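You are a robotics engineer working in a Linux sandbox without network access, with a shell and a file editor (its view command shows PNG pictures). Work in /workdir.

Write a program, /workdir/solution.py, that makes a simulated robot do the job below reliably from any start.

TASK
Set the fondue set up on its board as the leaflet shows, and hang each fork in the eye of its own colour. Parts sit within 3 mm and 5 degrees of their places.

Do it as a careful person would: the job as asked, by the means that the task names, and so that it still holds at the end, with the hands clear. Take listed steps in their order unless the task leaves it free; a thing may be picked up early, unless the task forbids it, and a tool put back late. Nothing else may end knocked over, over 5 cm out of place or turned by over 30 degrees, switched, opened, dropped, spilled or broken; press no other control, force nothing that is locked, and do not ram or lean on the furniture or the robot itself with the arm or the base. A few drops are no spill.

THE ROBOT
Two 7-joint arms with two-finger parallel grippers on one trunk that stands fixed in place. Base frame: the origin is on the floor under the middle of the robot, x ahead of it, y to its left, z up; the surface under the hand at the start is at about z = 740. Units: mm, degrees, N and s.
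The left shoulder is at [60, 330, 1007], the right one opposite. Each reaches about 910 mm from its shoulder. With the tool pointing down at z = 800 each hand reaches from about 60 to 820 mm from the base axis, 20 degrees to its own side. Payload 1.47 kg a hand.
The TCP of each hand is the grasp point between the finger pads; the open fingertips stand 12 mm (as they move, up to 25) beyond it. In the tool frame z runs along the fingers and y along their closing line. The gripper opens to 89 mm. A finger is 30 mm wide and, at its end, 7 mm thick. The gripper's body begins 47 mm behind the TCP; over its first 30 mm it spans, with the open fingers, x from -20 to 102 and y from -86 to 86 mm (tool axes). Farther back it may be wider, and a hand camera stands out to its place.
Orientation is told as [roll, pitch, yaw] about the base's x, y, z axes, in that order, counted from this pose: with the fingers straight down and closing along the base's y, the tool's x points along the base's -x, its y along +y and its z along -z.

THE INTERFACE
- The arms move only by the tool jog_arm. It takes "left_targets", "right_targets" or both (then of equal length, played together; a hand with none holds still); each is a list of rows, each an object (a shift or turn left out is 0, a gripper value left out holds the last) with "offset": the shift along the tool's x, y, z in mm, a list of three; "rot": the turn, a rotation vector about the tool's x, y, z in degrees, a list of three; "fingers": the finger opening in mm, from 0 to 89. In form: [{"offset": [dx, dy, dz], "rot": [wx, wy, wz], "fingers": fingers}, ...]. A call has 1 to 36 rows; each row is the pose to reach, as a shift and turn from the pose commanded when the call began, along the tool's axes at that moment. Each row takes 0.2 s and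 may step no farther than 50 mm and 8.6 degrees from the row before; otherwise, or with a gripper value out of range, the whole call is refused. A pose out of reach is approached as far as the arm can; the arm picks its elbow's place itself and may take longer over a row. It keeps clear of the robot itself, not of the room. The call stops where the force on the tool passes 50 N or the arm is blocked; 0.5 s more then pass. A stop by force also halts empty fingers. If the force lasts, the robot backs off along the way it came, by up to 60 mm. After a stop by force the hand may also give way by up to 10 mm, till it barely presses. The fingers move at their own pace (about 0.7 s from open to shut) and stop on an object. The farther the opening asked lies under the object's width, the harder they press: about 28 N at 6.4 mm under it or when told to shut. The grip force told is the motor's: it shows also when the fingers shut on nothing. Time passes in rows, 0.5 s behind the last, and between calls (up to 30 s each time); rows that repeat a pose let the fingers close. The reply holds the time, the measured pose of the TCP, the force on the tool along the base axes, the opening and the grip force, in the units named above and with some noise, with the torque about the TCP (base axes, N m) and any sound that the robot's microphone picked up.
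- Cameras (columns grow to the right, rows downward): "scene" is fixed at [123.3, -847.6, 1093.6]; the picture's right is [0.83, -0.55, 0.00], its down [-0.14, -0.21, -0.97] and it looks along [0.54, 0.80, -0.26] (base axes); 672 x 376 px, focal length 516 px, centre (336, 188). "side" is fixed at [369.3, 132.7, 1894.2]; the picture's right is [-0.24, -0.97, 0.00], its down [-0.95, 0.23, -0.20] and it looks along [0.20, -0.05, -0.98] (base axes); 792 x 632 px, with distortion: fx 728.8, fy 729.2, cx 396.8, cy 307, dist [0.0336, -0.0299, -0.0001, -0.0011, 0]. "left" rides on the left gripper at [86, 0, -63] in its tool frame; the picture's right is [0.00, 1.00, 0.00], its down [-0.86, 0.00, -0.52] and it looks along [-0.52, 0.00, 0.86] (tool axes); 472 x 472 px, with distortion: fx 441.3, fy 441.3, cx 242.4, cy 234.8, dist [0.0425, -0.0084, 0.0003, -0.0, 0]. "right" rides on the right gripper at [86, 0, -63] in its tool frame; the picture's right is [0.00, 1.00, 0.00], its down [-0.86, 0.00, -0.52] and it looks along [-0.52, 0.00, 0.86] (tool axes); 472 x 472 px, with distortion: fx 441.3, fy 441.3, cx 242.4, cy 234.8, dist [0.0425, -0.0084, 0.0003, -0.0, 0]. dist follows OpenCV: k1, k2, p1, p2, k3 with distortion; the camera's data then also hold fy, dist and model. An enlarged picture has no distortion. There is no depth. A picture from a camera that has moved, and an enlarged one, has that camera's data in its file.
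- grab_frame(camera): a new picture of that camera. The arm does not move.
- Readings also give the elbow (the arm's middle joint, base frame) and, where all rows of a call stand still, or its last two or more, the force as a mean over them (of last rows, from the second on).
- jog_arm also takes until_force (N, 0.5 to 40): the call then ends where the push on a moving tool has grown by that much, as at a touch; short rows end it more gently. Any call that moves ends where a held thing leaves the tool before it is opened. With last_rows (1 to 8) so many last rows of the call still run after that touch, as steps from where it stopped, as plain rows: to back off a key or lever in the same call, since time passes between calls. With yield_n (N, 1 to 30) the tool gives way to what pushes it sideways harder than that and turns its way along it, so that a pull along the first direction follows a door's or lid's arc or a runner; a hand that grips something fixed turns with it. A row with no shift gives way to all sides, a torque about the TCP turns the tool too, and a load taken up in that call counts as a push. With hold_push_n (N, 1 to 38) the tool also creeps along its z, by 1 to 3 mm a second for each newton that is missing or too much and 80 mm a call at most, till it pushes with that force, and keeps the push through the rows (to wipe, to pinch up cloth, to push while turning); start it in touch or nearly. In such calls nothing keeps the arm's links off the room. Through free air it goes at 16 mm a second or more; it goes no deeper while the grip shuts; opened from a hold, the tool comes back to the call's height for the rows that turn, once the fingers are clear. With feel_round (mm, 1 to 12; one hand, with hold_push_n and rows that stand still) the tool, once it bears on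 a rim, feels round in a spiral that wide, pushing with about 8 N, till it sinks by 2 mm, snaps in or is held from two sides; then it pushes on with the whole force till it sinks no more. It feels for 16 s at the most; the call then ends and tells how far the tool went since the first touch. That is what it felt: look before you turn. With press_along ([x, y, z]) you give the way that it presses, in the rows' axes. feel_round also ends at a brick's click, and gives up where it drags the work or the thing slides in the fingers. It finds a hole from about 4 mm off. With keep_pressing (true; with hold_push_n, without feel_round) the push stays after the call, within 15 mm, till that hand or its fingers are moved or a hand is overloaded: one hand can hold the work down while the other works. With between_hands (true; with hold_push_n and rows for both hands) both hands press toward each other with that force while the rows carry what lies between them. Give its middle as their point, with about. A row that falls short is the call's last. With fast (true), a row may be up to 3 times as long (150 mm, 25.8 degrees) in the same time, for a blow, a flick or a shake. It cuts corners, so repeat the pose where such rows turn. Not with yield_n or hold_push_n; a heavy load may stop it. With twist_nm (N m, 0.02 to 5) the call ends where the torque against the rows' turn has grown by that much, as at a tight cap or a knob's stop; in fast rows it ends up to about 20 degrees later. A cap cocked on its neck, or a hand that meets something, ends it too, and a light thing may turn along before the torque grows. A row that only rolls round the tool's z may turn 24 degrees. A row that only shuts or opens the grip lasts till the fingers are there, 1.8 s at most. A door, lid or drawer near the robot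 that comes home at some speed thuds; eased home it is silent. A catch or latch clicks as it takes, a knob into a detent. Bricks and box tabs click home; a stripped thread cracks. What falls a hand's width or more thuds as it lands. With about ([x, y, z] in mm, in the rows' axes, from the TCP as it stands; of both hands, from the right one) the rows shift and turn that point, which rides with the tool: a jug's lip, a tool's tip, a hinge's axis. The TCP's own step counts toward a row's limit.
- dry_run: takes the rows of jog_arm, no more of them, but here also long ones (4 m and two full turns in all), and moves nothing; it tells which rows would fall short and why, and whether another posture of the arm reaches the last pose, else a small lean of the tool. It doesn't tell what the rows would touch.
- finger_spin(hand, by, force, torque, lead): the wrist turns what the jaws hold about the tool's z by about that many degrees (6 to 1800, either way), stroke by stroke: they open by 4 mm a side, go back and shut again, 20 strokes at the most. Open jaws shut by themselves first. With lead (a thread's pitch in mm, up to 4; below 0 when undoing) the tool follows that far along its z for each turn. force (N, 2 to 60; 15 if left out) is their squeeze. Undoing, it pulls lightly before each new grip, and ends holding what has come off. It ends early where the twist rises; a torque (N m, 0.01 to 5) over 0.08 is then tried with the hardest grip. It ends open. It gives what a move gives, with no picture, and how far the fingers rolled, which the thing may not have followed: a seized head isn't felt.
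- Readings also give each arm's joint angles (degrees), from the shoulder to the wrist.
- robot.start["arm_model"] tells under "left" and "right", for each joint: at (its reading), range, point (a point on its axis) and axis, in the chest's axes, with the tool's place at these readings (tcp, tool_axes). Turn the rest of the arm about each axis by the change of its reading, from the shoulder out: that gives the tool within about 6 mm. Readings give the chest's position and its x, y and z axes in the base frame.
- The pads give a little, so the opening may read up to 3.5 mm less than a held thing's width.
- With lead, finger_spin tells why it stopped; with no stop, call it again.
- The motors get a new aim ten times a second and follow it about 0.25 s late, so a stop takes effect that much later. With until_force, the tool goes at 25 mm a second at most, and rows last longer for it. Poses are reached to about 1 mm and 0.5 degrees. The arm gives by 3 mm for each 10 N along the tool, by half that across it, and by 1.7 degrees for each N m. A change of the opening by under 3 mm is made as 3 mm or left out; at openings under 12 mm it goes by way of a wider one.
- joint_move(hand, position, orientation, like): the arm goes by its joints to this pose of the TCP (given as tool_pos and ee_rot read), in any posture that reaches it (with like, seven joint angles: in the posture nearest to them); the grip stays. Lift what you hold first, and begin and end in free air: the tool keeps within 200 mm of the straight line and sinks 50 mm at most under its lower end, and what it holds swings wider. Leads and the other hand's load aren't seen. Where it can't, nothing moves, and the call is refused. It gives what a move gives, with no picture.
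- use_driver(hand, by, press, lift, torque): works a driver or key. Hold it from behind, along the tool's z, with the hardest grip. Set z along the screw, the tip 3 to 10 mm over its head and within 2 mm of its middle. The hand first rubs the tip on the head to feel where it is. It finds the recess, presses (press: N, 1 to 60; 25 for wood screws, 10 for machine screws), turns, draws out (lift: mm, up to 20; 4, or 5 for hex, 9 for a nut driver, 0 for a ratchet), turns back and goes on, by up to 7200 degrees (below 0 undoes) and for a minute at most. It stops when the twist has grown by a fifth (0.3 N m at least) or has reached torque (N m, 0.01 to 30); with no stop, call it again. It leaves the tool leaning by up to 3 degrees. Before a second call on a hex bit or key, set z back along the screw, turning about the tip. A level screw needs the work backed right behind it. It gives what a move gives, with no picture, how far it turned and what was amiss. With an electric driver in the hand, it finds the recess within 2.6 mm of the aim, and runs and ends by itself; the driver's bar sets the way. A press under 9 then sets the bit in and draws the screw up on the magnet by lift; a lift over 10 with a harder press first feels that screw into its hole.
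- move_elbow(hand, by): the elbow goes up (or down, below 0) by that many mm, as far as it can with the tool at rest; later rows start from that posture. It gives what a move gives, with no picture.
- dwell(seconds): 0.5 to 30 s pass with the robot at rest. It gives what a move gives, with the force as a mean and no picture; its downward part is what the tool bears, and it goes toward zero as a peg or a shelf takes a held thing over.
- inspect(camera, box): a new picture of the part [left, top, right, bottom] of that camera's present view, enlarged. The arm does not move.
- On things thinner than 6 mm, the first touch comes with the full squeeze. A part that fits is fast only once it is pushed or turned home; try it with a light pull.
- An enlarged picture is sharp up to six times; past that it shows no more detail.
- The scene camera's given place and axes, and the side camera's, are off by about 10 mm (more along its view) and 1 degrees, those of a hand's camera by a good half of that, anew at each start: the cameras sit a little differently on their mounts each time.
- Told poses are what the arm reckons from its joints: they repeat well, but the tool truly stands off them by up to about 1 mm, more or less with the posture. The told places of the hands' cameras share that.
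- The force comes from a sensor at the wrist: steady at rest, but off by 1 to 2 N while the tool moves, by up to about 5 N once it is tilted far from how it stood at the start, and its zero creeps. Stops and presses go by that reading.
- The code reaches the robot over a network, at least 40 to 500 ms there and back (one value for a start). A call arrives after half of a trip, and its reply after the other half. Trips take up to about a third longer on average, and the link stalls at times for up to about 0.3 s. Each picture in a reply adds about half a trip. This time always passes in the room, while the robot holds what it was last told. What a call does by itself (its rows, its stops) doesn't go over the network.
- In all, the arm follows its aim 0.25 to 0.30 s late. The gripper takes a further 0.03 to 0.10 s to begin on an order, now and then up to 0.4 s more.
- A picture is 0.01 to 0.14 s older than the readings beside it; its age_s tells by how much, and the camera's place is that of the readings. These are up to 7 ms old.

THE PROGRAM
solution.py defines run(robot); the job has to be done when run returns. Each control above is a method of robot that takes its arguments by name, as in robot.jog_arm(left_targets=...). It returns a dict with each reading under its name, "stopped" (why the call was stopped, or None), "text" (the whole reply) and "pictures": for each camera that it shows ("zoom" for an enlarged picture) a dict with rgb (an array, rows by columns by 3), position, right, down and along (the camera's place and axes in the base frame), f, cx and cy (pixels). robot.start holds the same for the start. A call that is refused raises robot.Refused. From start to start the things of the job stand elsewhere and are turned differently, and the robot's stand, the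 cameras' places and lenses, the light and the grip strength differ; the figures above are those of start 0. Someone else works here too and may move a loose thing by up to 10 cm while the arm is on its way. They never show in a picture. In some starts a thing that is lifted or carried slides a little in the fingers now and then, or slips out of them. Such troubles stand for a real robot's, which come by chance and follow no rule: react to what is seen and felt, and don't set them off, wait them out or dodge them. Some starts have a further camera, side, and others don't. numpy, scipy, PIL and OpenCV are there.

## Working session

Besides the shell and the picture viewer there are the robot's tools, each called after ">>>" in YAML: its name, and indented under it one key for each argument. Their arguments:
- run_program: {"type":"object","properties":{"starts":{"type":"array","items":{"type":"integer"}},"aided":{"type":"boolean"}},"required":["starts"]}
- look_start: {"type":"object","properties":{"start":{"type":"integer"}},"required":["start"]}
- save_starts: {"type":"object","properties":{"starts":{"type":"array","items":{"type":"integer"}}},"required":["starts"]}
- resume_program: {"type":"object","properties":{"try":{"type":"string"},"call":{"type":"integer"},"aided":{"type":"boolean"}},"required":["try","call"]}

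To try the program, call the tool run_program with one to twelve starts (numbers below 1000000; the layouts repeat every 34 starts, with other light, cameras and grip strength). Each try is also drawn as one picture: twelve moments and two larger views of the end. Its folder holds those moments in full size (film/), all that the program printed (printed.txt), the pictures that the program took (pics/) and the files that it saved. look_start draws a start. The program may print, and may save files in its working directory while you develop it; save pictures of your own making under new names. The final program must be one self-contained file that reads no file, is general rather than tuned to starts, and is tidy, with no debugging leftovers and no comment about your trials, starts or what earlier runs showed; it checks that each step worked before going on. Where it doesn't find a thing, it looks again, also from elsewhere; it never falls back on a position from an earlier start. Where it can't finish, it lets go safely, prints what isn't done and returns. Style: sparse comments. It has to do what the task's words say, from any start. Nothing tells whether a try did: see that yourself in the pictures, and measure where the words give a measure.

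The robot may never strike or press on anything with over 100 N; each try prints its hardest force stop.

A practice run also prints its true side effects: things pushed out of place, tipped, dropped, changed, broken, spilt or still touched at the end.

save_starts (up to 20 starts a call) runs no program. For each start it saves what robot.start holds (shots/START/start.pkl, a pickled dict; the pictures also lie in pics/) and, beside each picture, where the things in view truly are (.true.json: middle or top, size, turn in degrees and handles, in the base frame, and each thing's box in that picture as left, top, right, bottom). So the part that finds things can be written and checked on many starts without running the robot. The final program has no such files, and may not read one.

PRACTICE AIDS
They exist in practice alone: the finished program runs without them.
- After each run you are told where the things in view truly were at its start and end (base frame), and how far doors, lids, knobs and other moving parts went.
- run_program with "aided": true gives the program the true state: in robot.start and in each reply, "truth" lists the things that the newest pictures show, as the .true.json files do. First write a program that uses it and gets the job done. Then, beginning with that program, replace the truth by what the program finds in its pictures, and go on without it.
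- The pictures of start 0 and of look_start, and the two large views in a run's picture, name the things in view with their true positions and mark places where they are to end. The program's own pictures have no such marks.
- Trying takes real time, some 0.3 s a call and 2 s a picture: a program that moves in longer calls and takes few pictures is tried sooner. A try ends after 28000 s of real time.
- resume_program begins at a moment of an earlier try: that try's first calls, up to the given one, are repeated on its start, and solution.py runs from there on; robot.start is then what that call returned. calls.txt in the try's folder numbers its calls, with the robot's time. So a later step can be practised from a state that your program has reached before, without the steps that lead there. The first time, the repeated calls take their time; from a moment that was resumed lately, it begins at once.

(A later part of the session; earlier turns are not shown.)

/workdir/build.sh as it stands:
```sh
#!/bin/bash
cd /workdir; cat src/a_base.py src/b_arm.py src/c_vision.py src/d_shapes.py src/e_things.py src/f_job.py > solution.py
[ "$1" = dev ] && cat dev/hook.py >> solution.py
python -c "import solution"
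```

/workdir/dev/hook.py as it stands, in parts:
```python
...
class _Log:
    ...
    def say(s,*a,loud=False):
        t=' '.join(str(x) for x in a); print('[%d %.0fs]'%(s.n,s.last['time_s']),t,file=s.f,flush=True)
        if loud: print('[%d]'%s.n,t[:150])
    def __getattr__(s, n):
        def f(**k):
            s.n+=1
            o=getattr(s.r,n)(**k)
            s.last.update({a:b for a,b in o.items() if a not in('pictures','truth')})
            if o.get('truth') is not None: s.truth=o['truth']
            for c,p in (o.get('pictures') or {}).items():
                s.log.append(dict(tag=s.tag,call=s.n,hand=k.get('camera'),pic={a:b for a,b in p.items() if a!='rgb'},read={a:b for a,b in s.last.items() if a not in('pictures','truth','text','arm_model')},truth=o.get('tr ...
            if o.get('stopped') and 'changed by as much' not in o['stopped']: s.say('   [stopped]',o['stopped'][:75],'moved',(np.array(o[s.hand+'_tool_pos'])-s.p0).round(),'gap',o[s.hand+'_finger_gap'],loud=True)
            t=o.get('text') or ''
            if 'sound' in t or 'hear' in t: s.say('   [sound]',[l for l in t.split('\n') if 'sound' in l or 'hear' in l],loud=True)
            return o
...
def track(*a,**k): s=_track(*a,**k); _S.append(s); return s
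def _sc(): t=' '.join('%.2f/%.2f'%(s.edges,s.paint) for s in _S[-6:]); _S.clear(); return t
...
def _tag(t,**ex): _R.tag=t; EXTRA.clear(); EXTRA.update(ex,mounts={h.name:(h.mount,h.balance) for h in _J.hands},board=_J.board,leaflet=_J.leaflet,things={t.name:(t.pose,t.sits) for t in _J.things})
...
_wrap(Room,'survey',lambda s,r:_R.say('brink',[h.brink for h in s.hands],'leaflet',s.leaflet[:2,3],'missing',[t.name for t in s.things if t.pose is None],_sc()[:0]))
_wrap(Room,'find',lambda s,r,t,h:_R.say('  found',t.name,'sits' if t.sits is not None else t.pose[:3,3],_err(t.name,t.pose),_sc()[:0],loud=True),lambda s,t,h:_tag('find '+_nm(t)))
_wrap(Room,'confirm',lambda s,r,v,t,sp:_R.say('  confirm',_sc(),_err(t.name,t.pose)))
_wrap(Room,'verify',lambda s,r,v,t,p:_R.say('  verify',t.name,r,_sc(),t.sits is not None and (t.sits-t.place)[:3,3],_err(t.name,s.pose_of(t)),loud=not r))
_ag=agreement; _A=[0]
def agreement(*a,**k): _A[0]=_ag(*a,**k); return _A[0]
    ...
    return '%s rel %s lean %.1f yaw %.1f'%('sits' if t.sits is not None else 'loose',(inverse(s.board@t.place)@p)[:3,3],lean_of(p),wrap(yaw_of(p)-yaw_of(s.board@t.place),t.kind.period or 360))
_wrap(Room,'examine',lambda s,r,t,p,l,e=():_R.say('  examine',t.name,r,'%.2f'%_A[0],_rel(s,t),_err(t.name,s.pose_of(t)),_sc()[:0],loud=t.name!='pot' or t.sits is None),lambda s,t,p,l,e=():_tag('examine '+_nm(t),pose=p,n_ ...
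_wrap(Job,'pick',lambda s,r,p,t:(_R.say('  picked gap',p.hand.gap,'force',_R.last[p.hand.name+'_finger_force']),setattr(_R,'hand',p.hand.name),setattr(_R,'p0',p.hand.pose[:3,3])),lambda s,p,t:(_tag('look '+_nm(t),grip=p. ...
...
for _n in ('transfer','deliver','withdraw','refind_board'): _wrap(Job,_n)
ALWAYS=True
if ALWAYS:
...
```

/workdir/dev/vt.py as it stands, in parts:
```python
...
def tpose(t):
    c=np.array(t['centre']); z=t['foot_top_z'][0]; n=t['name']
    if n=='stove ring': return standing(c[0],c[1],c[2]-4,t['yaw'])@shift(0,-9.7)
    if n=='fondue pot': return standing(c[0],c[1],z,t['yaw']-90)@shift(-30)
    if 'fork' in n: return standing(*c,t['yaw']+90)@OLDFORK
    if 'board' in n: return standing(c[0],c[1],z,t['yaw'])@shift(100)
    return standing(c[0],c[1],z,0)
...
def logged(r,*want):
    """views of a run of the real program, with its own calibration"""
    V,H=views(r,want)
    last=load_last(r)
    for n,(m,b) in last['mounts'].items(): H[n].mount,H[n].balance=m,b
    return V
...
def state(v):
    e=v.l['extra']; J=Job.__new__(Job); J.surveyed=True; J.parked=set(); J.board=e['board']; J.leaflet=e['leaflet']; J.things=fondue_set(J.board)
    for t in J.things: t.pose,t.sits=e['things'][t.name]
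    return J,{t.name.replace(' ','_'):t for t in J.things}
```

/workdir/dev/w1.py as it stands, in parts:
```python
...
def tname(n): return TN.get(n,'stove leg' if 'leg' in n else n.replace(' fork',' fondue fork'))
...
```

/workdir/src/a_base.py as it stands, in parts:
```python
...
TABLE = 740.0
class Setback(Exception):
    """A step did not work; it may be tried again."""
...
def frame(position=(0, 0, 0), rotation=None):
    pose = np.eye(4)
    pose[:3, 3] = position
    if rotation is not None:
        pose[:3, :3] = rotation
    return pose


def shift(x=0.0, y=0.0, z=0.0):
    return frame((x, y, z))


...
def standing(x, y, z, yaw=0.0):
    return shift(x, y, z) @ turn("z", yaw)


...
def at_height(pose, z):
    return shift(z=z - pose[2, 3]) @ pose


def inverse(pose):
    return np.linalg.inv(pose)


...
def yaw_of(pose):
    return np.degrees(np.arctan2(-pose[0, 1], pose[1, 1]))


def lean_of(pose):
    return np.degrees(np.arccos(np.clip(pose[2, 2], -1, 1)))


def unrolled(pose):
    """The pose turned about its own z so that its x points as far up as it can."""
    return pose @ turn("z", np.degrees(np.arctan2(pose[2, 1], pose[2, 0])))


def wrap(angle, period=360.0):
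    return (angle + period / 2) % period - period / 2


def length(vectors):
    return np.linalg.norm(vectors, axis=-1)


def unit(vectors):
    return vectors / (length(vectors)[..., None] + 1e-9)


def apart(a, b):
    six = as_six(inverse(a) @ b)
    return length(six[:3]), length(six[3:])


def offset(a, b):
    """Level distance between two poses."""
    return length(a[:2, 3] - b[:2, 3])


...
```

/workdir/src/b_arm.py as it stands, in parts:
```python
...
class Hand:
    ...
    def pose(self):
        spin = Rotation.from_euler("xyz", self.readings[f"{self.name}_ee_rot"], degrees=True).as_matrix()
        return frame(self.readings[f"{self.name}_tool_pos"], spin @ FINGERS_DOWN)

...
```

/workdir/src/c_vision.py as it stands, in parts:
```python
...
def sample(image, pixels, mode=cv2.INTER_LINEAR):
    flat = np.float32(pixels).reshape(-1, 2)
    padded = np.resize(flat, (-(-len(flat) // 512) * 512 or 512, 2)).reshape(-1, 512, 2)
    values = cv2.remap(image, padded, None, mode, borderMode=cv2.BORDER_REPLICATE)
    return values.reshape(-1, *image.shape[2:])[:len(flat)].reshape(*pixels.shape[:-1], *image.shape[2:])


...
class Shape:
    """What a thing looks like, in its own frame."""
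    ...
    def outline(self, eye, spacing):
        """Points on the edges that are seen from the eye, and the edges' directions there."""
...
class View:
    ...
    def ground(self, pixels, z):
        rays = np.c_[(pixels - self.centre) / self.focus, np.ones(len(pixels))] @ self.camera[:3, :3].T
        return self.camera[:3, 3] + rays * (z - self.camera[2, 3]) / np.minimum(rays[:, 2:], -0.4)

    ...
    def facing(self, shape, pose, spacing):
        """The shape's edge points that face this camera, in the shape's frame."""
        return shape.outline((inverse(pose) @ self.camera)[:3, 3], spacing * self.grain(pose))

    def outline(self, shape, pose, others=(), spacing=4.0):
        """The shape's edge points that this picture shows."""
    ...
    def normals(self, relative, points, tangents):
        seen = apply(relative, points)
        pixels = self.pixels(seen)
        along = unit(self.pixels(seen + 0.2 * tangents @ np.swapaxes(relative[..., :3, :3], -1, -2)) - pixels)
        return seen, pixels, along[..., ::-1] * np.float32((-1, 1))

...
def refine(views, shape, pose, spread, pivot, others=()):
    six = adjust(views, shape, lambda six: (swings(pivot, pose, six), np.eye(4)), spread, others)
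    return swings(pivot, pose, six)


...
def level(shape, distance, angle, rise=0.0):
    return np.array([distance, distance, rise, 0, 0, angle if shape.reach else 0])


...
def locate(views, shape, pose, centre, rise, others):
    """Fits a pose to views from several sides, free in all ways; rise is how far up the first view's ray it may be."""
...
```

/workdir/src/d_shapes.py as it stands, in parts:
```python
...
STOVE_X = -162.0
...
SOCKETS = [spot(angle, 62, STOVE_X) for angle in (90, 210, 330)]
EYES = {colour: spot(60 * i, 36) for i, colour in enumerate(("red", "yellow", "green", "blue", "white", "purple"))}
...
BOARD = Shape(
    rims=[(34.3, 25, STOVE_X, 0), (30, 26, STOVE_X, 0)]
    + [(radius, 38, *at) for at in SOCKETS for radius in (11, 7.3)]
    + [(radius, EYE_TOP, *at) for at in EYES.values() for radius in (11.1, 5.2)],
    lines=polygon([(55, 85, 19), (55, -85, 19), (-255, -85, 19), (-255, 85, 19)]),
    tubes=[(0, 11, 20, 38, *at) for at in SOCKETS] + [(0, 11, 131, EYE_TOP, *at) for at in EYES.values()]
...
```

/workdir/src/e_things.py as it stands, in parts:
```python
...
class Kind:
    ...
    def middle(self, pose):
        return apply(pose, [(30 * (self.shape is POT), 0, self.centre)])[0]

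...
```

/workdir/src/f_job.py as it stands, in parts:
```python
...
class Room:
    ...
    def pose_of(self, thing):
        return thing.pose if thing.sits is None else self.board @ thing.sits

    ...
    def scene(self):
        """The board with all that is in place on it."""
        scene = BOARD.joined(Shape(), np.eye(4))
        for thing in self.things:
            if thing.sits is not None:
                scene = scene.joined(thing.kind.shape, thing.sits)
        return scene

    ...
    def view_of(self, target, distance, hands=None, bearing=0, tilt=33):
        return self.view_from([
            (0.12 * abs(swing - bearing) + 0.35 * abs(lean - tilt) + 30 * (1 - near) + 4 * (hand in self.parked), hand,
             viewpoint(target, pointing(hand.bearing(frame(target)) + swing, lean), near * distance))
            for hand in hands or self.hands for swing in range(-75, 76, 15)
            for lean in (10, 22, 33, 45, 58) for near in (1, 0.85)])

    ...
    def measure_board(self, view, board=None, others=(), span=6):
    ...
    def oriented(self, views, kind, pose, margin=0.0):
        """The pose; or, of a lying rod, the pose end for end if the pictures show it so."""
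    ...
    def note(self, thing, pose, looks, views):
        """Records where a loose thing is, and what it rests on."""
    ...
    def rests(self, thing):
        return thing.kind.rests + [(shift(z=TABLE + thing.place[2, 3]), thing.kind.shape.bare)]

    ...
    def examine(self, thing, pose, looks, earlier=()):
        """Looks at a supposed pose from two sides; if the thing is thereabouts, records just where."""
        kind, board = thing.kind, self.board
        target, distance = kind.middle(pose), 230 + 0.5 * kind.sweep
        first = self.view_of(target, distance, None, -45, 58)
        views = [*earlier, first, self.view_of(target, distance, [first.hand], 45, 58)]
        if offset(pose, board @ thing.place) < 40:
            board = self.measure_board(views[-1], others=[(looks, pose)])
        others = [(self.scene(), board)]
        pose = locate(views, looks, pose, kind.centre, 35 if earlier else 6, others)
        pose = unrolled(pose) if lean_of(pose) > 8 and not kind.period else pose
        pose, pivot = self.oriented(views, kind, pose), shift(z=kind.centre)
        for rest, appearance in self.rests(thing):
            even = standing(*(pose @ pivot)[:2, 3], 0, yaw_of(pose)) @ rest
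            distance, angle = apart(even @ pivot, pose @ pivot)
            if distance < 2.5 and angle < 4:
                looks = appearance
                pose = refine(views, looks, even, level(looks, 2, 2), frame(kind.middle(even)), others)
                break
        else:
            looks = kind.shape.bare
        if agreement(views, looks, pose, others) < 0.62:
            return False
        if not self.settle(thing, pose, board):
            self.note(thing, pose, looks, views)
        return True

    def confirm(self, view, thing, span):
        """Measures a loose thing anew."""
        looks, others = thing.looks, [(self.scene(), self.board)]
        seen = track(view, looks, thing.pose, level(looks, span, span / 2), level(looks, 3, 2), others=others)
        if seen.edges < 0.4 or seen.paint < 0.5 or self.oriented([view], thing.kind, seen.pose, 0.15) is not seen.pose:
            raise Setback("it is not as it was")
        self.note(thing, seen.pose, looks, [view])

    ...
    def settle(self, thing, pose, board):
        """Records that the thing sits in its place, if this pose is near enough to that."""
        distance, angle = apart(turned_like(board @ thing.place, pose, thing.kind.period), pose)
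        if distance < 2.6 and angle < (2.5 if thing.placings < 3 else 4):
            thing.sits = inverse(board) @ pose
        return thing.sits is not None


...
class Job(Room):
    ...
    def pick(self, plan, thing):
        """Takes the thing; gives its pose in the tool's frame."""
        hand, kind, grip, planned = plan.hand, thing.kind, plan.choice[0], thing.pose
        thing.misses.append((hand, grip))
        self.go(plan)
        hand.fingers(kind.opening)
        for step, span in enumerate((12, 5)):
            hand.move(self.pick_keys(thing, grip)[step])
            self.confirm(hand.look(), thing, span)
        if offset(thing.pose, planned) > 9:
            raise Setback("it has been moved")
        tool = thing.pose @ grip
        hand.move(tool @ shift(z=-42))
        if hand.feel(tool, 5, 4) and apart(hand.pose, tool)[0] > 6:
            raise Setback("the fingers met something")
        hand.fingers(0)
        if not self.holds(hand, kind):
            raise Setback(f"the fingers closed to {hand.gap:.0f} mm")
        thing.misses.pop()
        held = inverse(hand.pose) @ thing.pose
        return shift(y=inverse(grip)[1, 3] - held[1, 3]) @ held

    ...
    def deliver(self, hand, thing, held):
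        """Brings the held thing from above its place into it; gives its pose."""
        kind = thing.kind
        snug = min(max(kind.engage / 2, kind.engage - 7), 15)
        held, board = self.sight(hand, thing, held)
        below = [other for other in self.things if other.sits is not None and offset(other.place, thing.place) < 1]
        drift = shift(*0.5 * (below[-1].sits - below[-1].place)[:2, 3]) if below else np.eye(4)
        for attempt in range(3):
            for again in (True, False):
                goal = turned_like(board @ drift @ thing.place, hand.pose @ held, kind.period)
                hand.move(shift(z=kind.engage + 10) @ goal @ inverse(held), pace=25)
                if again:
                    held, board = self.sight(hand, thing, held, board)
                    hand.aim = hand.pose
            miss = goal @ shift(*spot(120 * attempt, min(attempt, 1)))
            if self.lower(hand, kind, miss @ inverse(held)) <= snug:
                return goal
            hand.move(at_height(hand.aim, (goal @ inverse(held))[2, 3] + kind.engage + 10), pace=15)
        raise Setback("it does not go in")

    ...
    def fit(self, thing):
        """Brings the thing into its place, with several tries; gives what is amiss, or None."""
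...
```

View /workdir/dev/m.png

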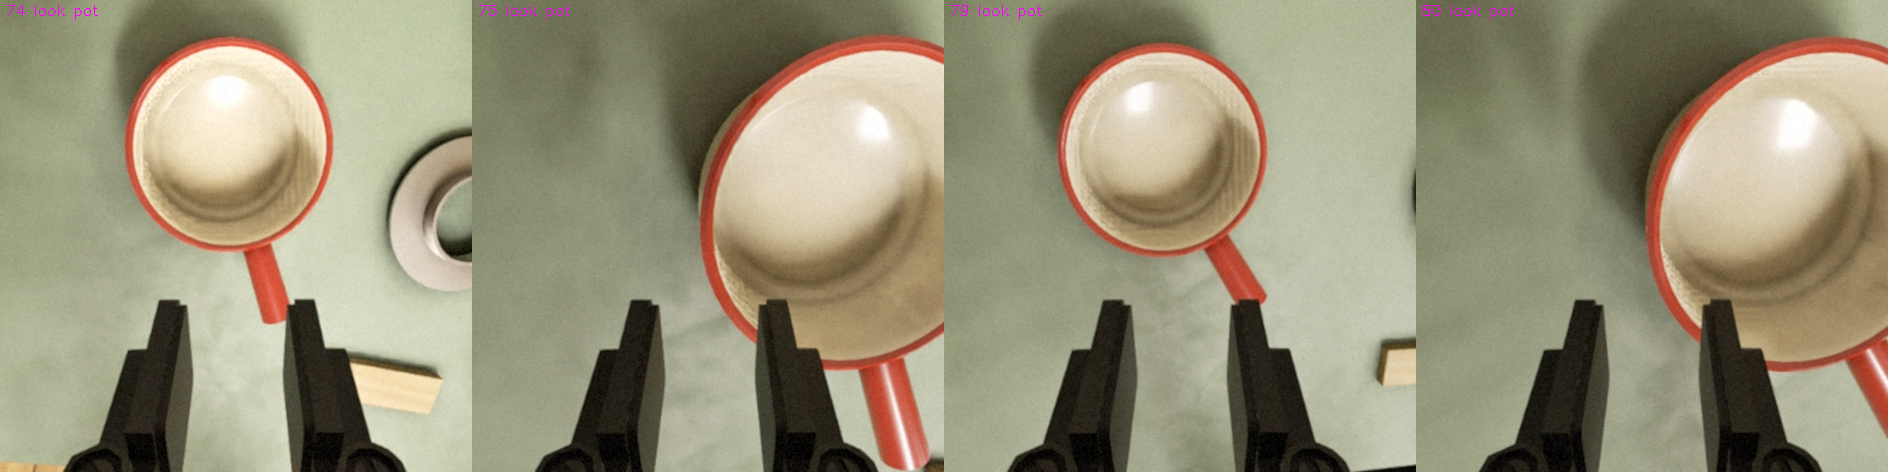

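```bash
cd /workdir && cat > dev/w6.py <<'E'
# examine on logs
from w1 import *
import vt
R={}
for r in sorted(glob.glob(sys.argv[1])):
    if not os.path.exists(r+'/log.pkl'): continue
    V=logged(r,'examine'); i=0
    for a,b in zip(V[::2],V[1::2]):
        if a.tag!=b.tag or a.l['extra']['n_earlier']: continue
        J,T=state(a); t=T[a.tag.split()[1]]; pose=a.l['extra']['pose']; J.hands=[a.hand]; a.hand.brink=282
        q=[a,b]; J.view_of=lambda *x,**k:q.pop(0)
        _a=vt.agreement; A=[]
        def ag(*x,**k): A.append(_a(*x,**k)); return A[-1]
        vt.agreement=ag
        ok=J.examine(t,pose,t.kind.shape.bare); vt.agreement=_a
        TT=[x for v in (a,b) for x in v.l['truth'] if x['name']==tname(t.name)]; B=[tpose(x) for v in (a,b) for x in v.l['truth'] if x['name']=='fondue board']
        if not TT or not B: continue
        P=J.pose_of(t); x=min(TT,key=lambda x:offset(tpose(x),pose)); U=shift(*x['centre']) if t.kind.hangs else tpose(x)
        if P is None: print(r[-2:],t.name,'FAILED',A); continue
        est=(inverse(J.board)@P-t.place)[:2,3]; tru=(inverse(B[0])@U-t.place)[:2,3]
        R.setdefault(t.name.split()[-1 if 'leg' not in t.name else 0],[]).append(np.r_[est-tru,tru,A[-1],wrap(yaw_of(P)-yaw_of(J.board)-yaw_of(U)+yaw_of(B[0]),t.kind.period) if t.kind.period else 0])
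        if t.sits is None: print(r[-2:],t.name,'loose',est,tru,lean_of(P))
for n,e in R.items():
    e=np.array(e); print('%-8s'%n,len(e),'err mean',e[:,:2].mean(0),'sd',e[:,:2].std(0),'max %.1f'%length(e[:,:2]).max(),'| true mean',e[:,2:4].mean(0),'max %.1f'%length(e[:,2:4]).max(),'agree min %.2f'%e[:,4].min(),e[:,5] if e[:,5].any() else '')
E
cd dev; export OMP_NUM_THREADS=1; python w6.py '/workdir/runs/016*'; cd ..; python - <<'E'
p='src/f_job.py'; s=open(p).read()
old=s[s.index("        kind, board = thing.kind, self.board\n        target"):s.index("        pose = locate(views")]
new='''        kind = thing.kind
        target, distance = kind.middle(pose), 230 + 0.5 * kind.sweep
        first = self.view_of(target, distance, None, -45, 58)
        views = [*earlier, first, self.view_of(target, distance, [first.hand], 45, 58)]
        if offset(pose, self.board @ thing.place) < 40:  # the arm's errors cancel if all is told from the board
            for view, board in [(view, self.measure_board(view, others=[(looks, pose)])) for view in views[-2:]]:
                view.tool = self.board @ inverse(board) @ view.tool
        others = [(self.scene(), self.board)]
'''
s=s.replace(old,new).replace("        if not self.settle(thing, pose, board):\n            self.note","        if not self.settle(thing, pose, self.board):\n            self.note")
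s=s.replace('''raise Setback("the fingers met something")''','''raise Setback(f"the fingers met something {apart(hand.pose, tool)[0]:.0f} mm short of it")''')
open(p,'w').write(s)
E
cd dev; python w6.py '/workdir/runs/016*'
```

```text
52 snuffer loose [2.21 2.68] [0.97 0.94] 0.0
52 snuffer loose [-1.08  1.38] [-0.03  0.92] 0.0
bowl     4 err mean [-0.54  0.87] sd [0.24 0.31] max 1.4 | true mean [-0.1  -0.35] max 1.1 agree min 0.90 
tin      4 err mean [-0.58  1.07] sd [0.26 0.34] max 1.8 | true mean [ 0.17 -0.12] max 1.2 agree min 0.99 
cover    4 err mean [-0.72  1.09] sd [0.38 0.51] max 1.8 | true mean [ 0.42 -0.39] max 1.2 agree min 0.89 
snuffer  6 err mean [-0.57  1.31] sd [0.88 0.51] max 2.3 | true mean [0.44 0.4 ] max 1.4 agree min 0.77 
leg      12 err mean [-0.78  0.78] sd [0.58 0.45] max 2.0 | true mean [ 0.25 -0.13] max 1.3 agree min 0.73 
ring     4 err mean [-0.88  0.42] sd [0.31 0.3 ] max 1.2 | true mean [0.49 0.44] max 1.0 agree min 0.77 [-0.09 -0.21 -0.25 -0.08]
pot      4 err mean [-0.44  0.93] sd [0.54 0.43] max 2.0 | true mean [-0.52 -0.41] max 2.1 agree min 0.74 [-0.02  0.25  0.61 -0.23]
guard    4 err mean [-0.79  0.6 ] sd [0.39 0.45] max 1.7 | true mean [-0.09 -0.12] max 1.0 agree min 0.75 
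fork     20 err mean [-0.61  0.34] sd [0.53 0.7 ] max 1.9 | true mean [ 0.25 -0.29] max 2.4 agree min 0.73 
52 snuffer loose [0.16 2.95] [0.97 0.94] 0.0
52 pot loose [-1.7  1.3] [ 0.06 -1.1 ] 0.8635078006690026
54 fuel tin loose [1.03 3.  ] [ 0.87 -0.8 ] 8.893358936062873
bowl     4 err mean [-0.21  0.28] sd [0.11 0.4 ] max 0.7 | true mean [-0.1  -0.35] max 1.1 agree min 0.92 
tin      4 err mean [-0.3  1.6] sd [0.34 1.34] max 3.8 | true mean [ 0.17 -0.12] max 1.2 agree min 0.99 
cover    4 err mean [-0.29  0.73] sd [0.58 0.33] max 1.4 | true mean [ 0.42 -0.39] max 1.2 agree min 0.89 
snuffer  6 err mean [-0.78  1.39] sd [0.36 0.37] max 2.2 | true mean [0.44 0.4 ] max 1.4 agree min 0.76 
leg      12 err mean [-0.7  0.8] sd [0.52 0.42] max 1.9 | true mean [ 0.25 -0.13] max 1.3 agree min 0.73 
ring     4 err mean [-0.83  0.32] sd [0.28 0.27] max 1.2 | true mean [0.49 0.44] max 1.0 agree min 0.77 [-0.06 -0.29 -0.23 -0.07]
pot      4 err mean [-0.7   0.86] sd [0.7  0.91] max 3.0 | true mean [-0.52 -0.41] max 2.1 agree min 0.74 [-0.49  0.41  0.58 -0.19]
guard    4 err mean [-0.54  0.45] sd [0.53 0.56] max 1.7 | true mean [-0.09 -0.12] max 1.0 agree min 0.76 
fork     20 err mean [-0.35  0.24] sd [0.54 0.69] max 1.7 | true mean [ 0.25 -0.29] max 2.4 agree min 0.74 
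```

```bash
cd /workdir/dev && cat > w7.py <<'E'
from w1 import *
R={}
for r in sorted(glob.glob(sys.argv[1])):
    V=logged(r,'examine')
    for a,b in zip(V[::2],V[1::2]):
        if a.tag!=b.tag or a.l['extra']['n_earlier']: continue
        J,T=state(a); t=T[a.tag.split()[1]]; pose=a.l['extra']['pose']; k=t.kind
        TT=[x for v in (a,b) for x in v.l['truth'] if x['name']==tname(t.name)]; B=[tpose(x) for v in (a,b) for x in v.l['truth'] if x['name']=='fondue board']
        if not TT or not B: continue
        x=min(TT,key=lambda x:offset(tpose(x),pose)); U=at_height(shift(*x['centre']) if k.hangs else tpose(x),pose[2,3])
        piv=frame(k.middle(pose)); sc=J.scene()
        P=refine([a,b],k.shape.bare,pose,(3,3,3,.1,.1,1),piv,[(sc,J.board)]); P=refine([a,b],k.shape.bare,P,(3,3,3,.1,.1,1),piv,[(sc,J.board)])
        Q=refine([a,b],BOARD,J.board,(3,3,3,.1,.1,.5),piv,[(k.shape,pose),(sc,J.board)]); Q=refine([a,b],BOARD,Q,(3,3,3,.1,.1,.5),piv,[(k.shape,pose),(sc,J.board)])
        R.setdefault(t.name.split()[-1 if 'leg' not in t.name else 0],[]).append(np.r_[(P-U)[:3,3],((Q-B[0])@t.place)[:3,3]])
for n,e in R.items():
    e=np.array(e); print('%-8s'%n,len(e),'thing',e[:,:3].mean(0),e[:,:3].std(0),'board',e[:,3:].mean(0),e[:,3:].std(0),'diff',(e[:,:3]-e[:,3:]).mean(0),(e[:,:3]-e[:,3:]).std(0))
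E
OMP_NUM_THREADS=1 python w7.py '/workdir/runs/016*'
```

```text
bowl     4 thing [-0.24  0.51  0.1 ] [0.41 0.62 0.38] board [-0.23  0.29 -1.42] [0.7  0.66 0.64] diff [-0.01  0.22  1.52] [0.57 0.26 0.67]
tin      4 thing [-0.05  0.32 -0.05] [0.51 0.73 0.28] board [-0.19  0.21 -1.01] [0.63 0.77 0.47] diff [0.14 0.12 0.96] [0.75 0.39 0.49]
cover    4 thing [0.03 0.46 0.  ] [0.21 0.3  0.21] board [-0.2   0.38 -1.36] [0.85 0.85 0.43] diff [0.22 0.08 1.36] [0.66 0.57 0.26]
snuffer  6 thing [-0.01  0.05  1.11] [0.61 1.12 0.29] board [-0.66 -0.41 -0.77] [0.66 0.89 0.23] diff [0.65 0.46 1.88] [0.53 0.44 0.3 ]
leg      12 thing [ 0.21 -0.32  0.39] [0.47 0.45 0.5 ] board [-0.11 -0.68 -1.24] [0.56 0.75 0.39] diff [0.32 0.36 1.63] [0.58 0.56 0.36]
ring     4 thing [-0.52  0.75  0.04] [0.27 0.53 0.45] board [-0.4   0.3  -1.15] [0.64 0.75 0.28] diff [-0.12  0.45  1.19] [0.45 0.42 0.32]
pot      4 thing [0.02 0.38 0.06] [0.2  0.69 0.15] board [-0.17 -0.11  0.22] [0.79 0.8  0.13] diff [ 0.19  0.49 -0.16] [0.76 0.62 0.28]
guard    4 thing [ 0.01  0.49 -0.57] [0.44 0.62 0.26] board [-0.26  0.09  0.37] [0.64 0.65 0.21] diff [ 0.27  0.4  -0.94] [0.41 0.52 0.19]
fork     20 thing [ 0.26 -0.51 -0.63] [0.41 0.46 0.23] board [ 0.15 -0.46 -0.58] [0.31 0.62 0.43] diff [ 0.11 -0.05 -0.04] [0.55 0.39 0.43]
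```

```bash
cd /workdir/dev && cat > w8.py <<'E'
from w1 import *
G={'ring34':lambda d:Shape(rims=[(34.3+d[0],25+d[1],STOVE_X,0)]),'ring30':lambda d:Shape(rims=[(30+d[0],26+d[1],STOVE_X,0)]),
 'sock11':lambda d:Shape(rims=[(11+d[0],38+d[1],*at) for at in SOCKETS]),'sock7':lambda d:Shape(rims=[(7.3+d[0],38+d[1],*at) for at in SOCKETS]),
 'eye11':lambda d:Shape(rims=[(11.1+d[0],145+d[1],*at) for at in EYES.values()]),'eye5':lambda d:Shape(rims=[(5.2+d[0],145+d[1],*at) for at in EYES.values()]),
 'far':lambda d:Shape(lines=[((55,85+d[0],19+d[1]),(-255,85+d[0],19+d[1]))]),'near':lambda d:Shape(lines=[((55,-85-d[0],19+d[1]),(-255,-85-d[0],19+d[1]))]),
 'left':lambda d:Shape(lines=[((-255-d[0],85,19+d[1]),(-255-d[0],-85,19+d[1]))]),'right':lambda d:Shape(lines=[((55+d[0],85,19+d[1]),(55+d[0],-85,19+d[1]))])}
D=list(itertools.product(np.arange(-1,1.1,.5),np.arange(-4,3.1,.5))); S={g:np.zeros(len(D)) for g in G}; N={g:0 for g in G}
for r in sorted(glob.glob(sys.argv[1])):
    V=logged(r,'board','examine burner','examine fuel','examine leg','examine snuf')
    last=[v for v in V if v.tag!='board'][0].l['extra']['board']
    for v in V:
        J,T=state(v) if v.tag!='board' else (None,None); sc=J.scene() if J else BOARD
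        b=refine([v],BOARD,last,(2,2,.01,0,0,.5),shift(*v.ground(v.size[None]/2,TABLE)[0]),[(sc,last)])
        for g,f in G.items():
            P,Tn,_=v.outline(f((0,0)),b,[(sc,b@shift(z=-.6))],6)
            if len(P)<8: continue
            sh=f((0,0)); allP=v.facing(sh,b,6)[0]
            for i,d in enumerate(D):
                Q=P+(0,0,d[1])
                if sh.rims:
                    c=np.array([r[2:] for r in sh.rims]); c=c[length(P[:,None,:2]-c).argmin(1)]; Q[:,:2]+=unit(P[:,:2]-c)*d[0]
                else: Q=Q+np.subtract(f((d[0],0)).lines[0][0],sh.lines[0][0])
                px=v.normals(inverse(v.camera)@b,Q,Tn); 
                st=np.array([-.7,.7])[:,None,None]; pr=sample(v.lab,px[1]+st*px[2],cv2.INTER_CUBIC); S[g][i]+=np.sqrt(length(pr[0]-pr[1])).sum()
            N[g]+=len(P)
for g in G:
    s=(S[g]/N[g]).reshape(5,-1); print(g,N[g],'best',D[S[g].argmax()],'%.2f at0 %.2f'%(s.max(),s[2,8]),' '.join('%.1f'%x for x in s.max(0)))
E
OMP_NUM_THREADS=1 python w8.py '/workdir/runs/016*'
```

```text
ring34 3488 best (np.float64(0.5), np.float64(-1.5)) 2.79 at0 2.59 2.7 2.7 2.7 2.8 2.8 2.8 2.8 2.8 2.7 2.7 2.6 2.5 2.5 2.5 2.5
ring30 2808 best (np.float64(-1.0), np.float64(-3.0)) 2.40 at0 2.12 2.4 2.4 2.4 2.4 2.4 2.3 2.3 2.3 2.3 2.3 2.3 2.3 2.3 2.3 2.2
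sock11 4070 best (np.float64(0.0), np.float64(0.5)) 2.86 at0 2.80 2.1 2.1 2.2 2.3 2.3 2.4 2.5 2.7 2.8 2.9 2.8 2.8 2.6 2.5 2.3
sock7 3506 best (np.float64(-0.5), np.float64(-0.5)) 2.39 at0 2.25 1.9 1.9 2.0 2.1 2.2 2.3 2.4 2.4 2.3 2.3 2.2 2.2 2.1 2.0 2.0
eye11 2912 best (np.float64(0.0), np.float64(0.0)) 4.63 at0 4.63 3.4 3.4 3.6 3.7 3.9 4.1 4.3 4.5 4.6 4.6 4.4 4.2 3.9 3.6 3.3
eye5 2818 best (np.float64(-1.0), np.float64(-1.0)) 4.73 at0 3.50 3.3 3.5 3.8 4.1 4.4 4.6 4.7 4.7 4.5 4.3 4.0 3.8 3.6 3.4 3.2
far 2439 best (np.float64(-1.0), np.float64(0.5)) 3.51 at0 3.28 2.9 3.0 3.1 3.2 3.3 3.4 3.5 3.5 3.5 3.5 3.4 3.2 3.0 2.7 2.4
near 2328 best (np.float64(0.0), np.float64(-2.0)) 3.36 at0 3.22 3.3 3.3 3.3 3.3 3.4 3.4 3.3 3.3 3.2 3.2 3.1 3.1 3.0 3.0 2.9
left 2572 best (np.float64(0.0), np.float64(-1.0)) 3.64 at0 3.33 3.3 3.4 3.5 3.5 3.6 3.6 3.6 3.6 3.6 3.5 3.5 3.3 3.1 2.9 2.6
right 746 best (np.float64(-1.0), np.float64(0.5)) 3.81 at0 3.41 3.1 3.2 3.3 3.4 3.5 3.6 3.7 3.8 3.8 3.8 3.7 3.4 3.1 2.8 2.5
```

```bash
cd /workdir && python - <<'E'
p='src/f_job.py'; s=open(p).read()
old=s[s.index("        kind = thing.kind\n        target, distance"):s.index("    def confirm(")]
new='''        kind, board, scene = thing.kind, self.board, self.scene()
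        target, distance = kind.middle(pose), 230 + 0.5 * kind.sweep
        first = self.view_of(target, distance, None, -45, 58)
        views = [*earlier, first, self.view_of(target, distance, [first.hand], 45, 58)]
        if offset(pose, board @ thing.place) < 40:
            board = self.measure_board(views[-1], others=[(looks, pose)])
            board = at_height(refine(views[-2:], scene, board, (3, 3, 3, 0, 0, 0.5), frame(target), [(looks, pose)]), TABLE)
        others, pivot = [(scene, board)], shift(z=kind.centre)
        pose = locate(views, looks, pose, kind.centre, 35 if earlier else 6, others)
        pose = self.oriented(views, kind, unrolled(pose) if lean_of(pose) > 8 and not kind.period else pose)
        fits = [(agreement(views, kind.shape.bare, pose, others) - 0.025, pose, kind.shape.bare)]
        for rest, looks in self.rests(thing):
            even = standing(*(pose @ pivot)[:2, 3], 0, yaw_of(pose)) @ rest
            distance, angle = apart(even @ pivot, pose @ pivot)
            if distance < 6 and angle < 12:
                even = track(views[-1], looks, even, level(looks, 3, 2), level(looks, 2, 2), others=others).pose
                even = refine(views, looks, even, level(looks, 2, 2), frame(kind.middle(even)), others)
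                fits.append((agreement(views, kind.shape.bare, even, others), even, looks))
        score, pose, looks = max(fits, key=lambda fit: fit[0])
        if score > 0.6 and not self.settle(thing, pose, board):
            self.note(thing, pose, looks, views)
        return score > 0.6

'''
s=s.replace(old,new)
open(p,'w').write(s)
E
cd dev; sed -i 's/t.name,.FAILED.,A); continue/t.name,"FAILED",A); continue/; s/tru,A\[-1\],/tru,A[-1]-A[0],/; s/agree min/level-free min/' w6.py; OMP_NUM_THREADS=1 python w6.py '/workdir/runs/016*'
```

```text
52 snuffer loose [2.2  2.67] [0.97 0.94] 0.0
bowl     4 err mean [-0.31  0.04] sd [0.12 0.56] max 0.9 | true mean [-0.1  -0.35] max 1.1 level-free min -0.01 
tin      4 err mean [-0.35  0.62] sd [0.26 0.55] max 1.6 | true mean [ 0.17 -0.12] max 1.2 level-free min -0.00 
cover    4 err mean [-0.45  0.53] sd [0.41 0.49] max 1.4 | true mean [ 0.42 -0.39] max 1.2 level-free min -0.00 
snuffer  6 err mean [-0.5   1.28] sd [0.86 0.3 ] max 2.1 | true mean [0.44 0.4 ] max 1.4 level-free min -0.01 
leg      12 err mean [-0.69  0.96] sd [0.49 0.48] max 2.0 | true mean [ 0.25 -0.13] max 1.3 level-free min -0.01 
ring     4 err mean [-0.86  0.37] sd [0.3  0.28] max 1.2 | true mean [0.49 0.44] max 1.0 level-free min -0.00 [-0.08 -0.24 -0.24 -0.1 ]
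pot      4 err mean [-0.48  0.77] sd [0.54 0.54] max 1.9 | true mean [-0.52 -0.41] max 2.1 level-free min -0.02 [ 0.17  0.24  0.55 -0.01]
guard    4 err mean [-0.61  0.62] sd [0.46 0.5 ] max 1.7 | true mean [-0.09 -0.12] max 1.0 level-free min -0.01 
fork     20 err mean [-0.25  0.13] sd [0.54 0.7 ] max 1.5 | true mean [ 0.25 -0.29] max 2.4 level-free min -0.02 
```

```bash
cd /workdir && ls runs/016_start52 runs/016_start52/film | head -40; tail -3 runs/016_start52/printed.txt; python - <<'E'
p='dev/hook.py'; s=open(p).read()
s=s.replace("ALWAYS=True","ALWAYS=False").replace(",loud=not r))",",loud=False))").replace("loud=t.name!='pot' or t.sits is None)","loud=t.sits is None)").replace("_sc()[:0],loud=True),lambda s,t,h:_tag('find '","_sc()[:0]),lambda s,t,h:_tag('find '")
s=s.replace("""s.say('   [stopped]',o['stopped'][:75],'moved'""","""s.say('   [stopped]',o['stopped'][:75] if 'left the tool' not in o['stopped'] else 'left the tool','moved'""")
s=s.replace("if 'sound' in l or 'hear' in l],loud=True)","if 'sound' in l or 'hear' in l])")
open(p,'w').write(s)
E
./build.sh dev
```

```text
runs/016_start52:
calls.txt
film
film.png
log.pkl
out.txt
pics
printed.txt
solution.py

runs/016_start52/film:
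00_0s.png
01_43s.png
02_77s.png
03_134s.png
04_191s.png
05_270s.png
06_414s.png
07_567s.png
08_741s.png
09_866s.png
10_1017s.png
11_1174s.png
[659]   examine purple fork True 0.83 sits rel [-0.3  0.2 -0. ] lean 0.0 yaw -56.1  
The fondue set is up.
rss 486 time 1174
```

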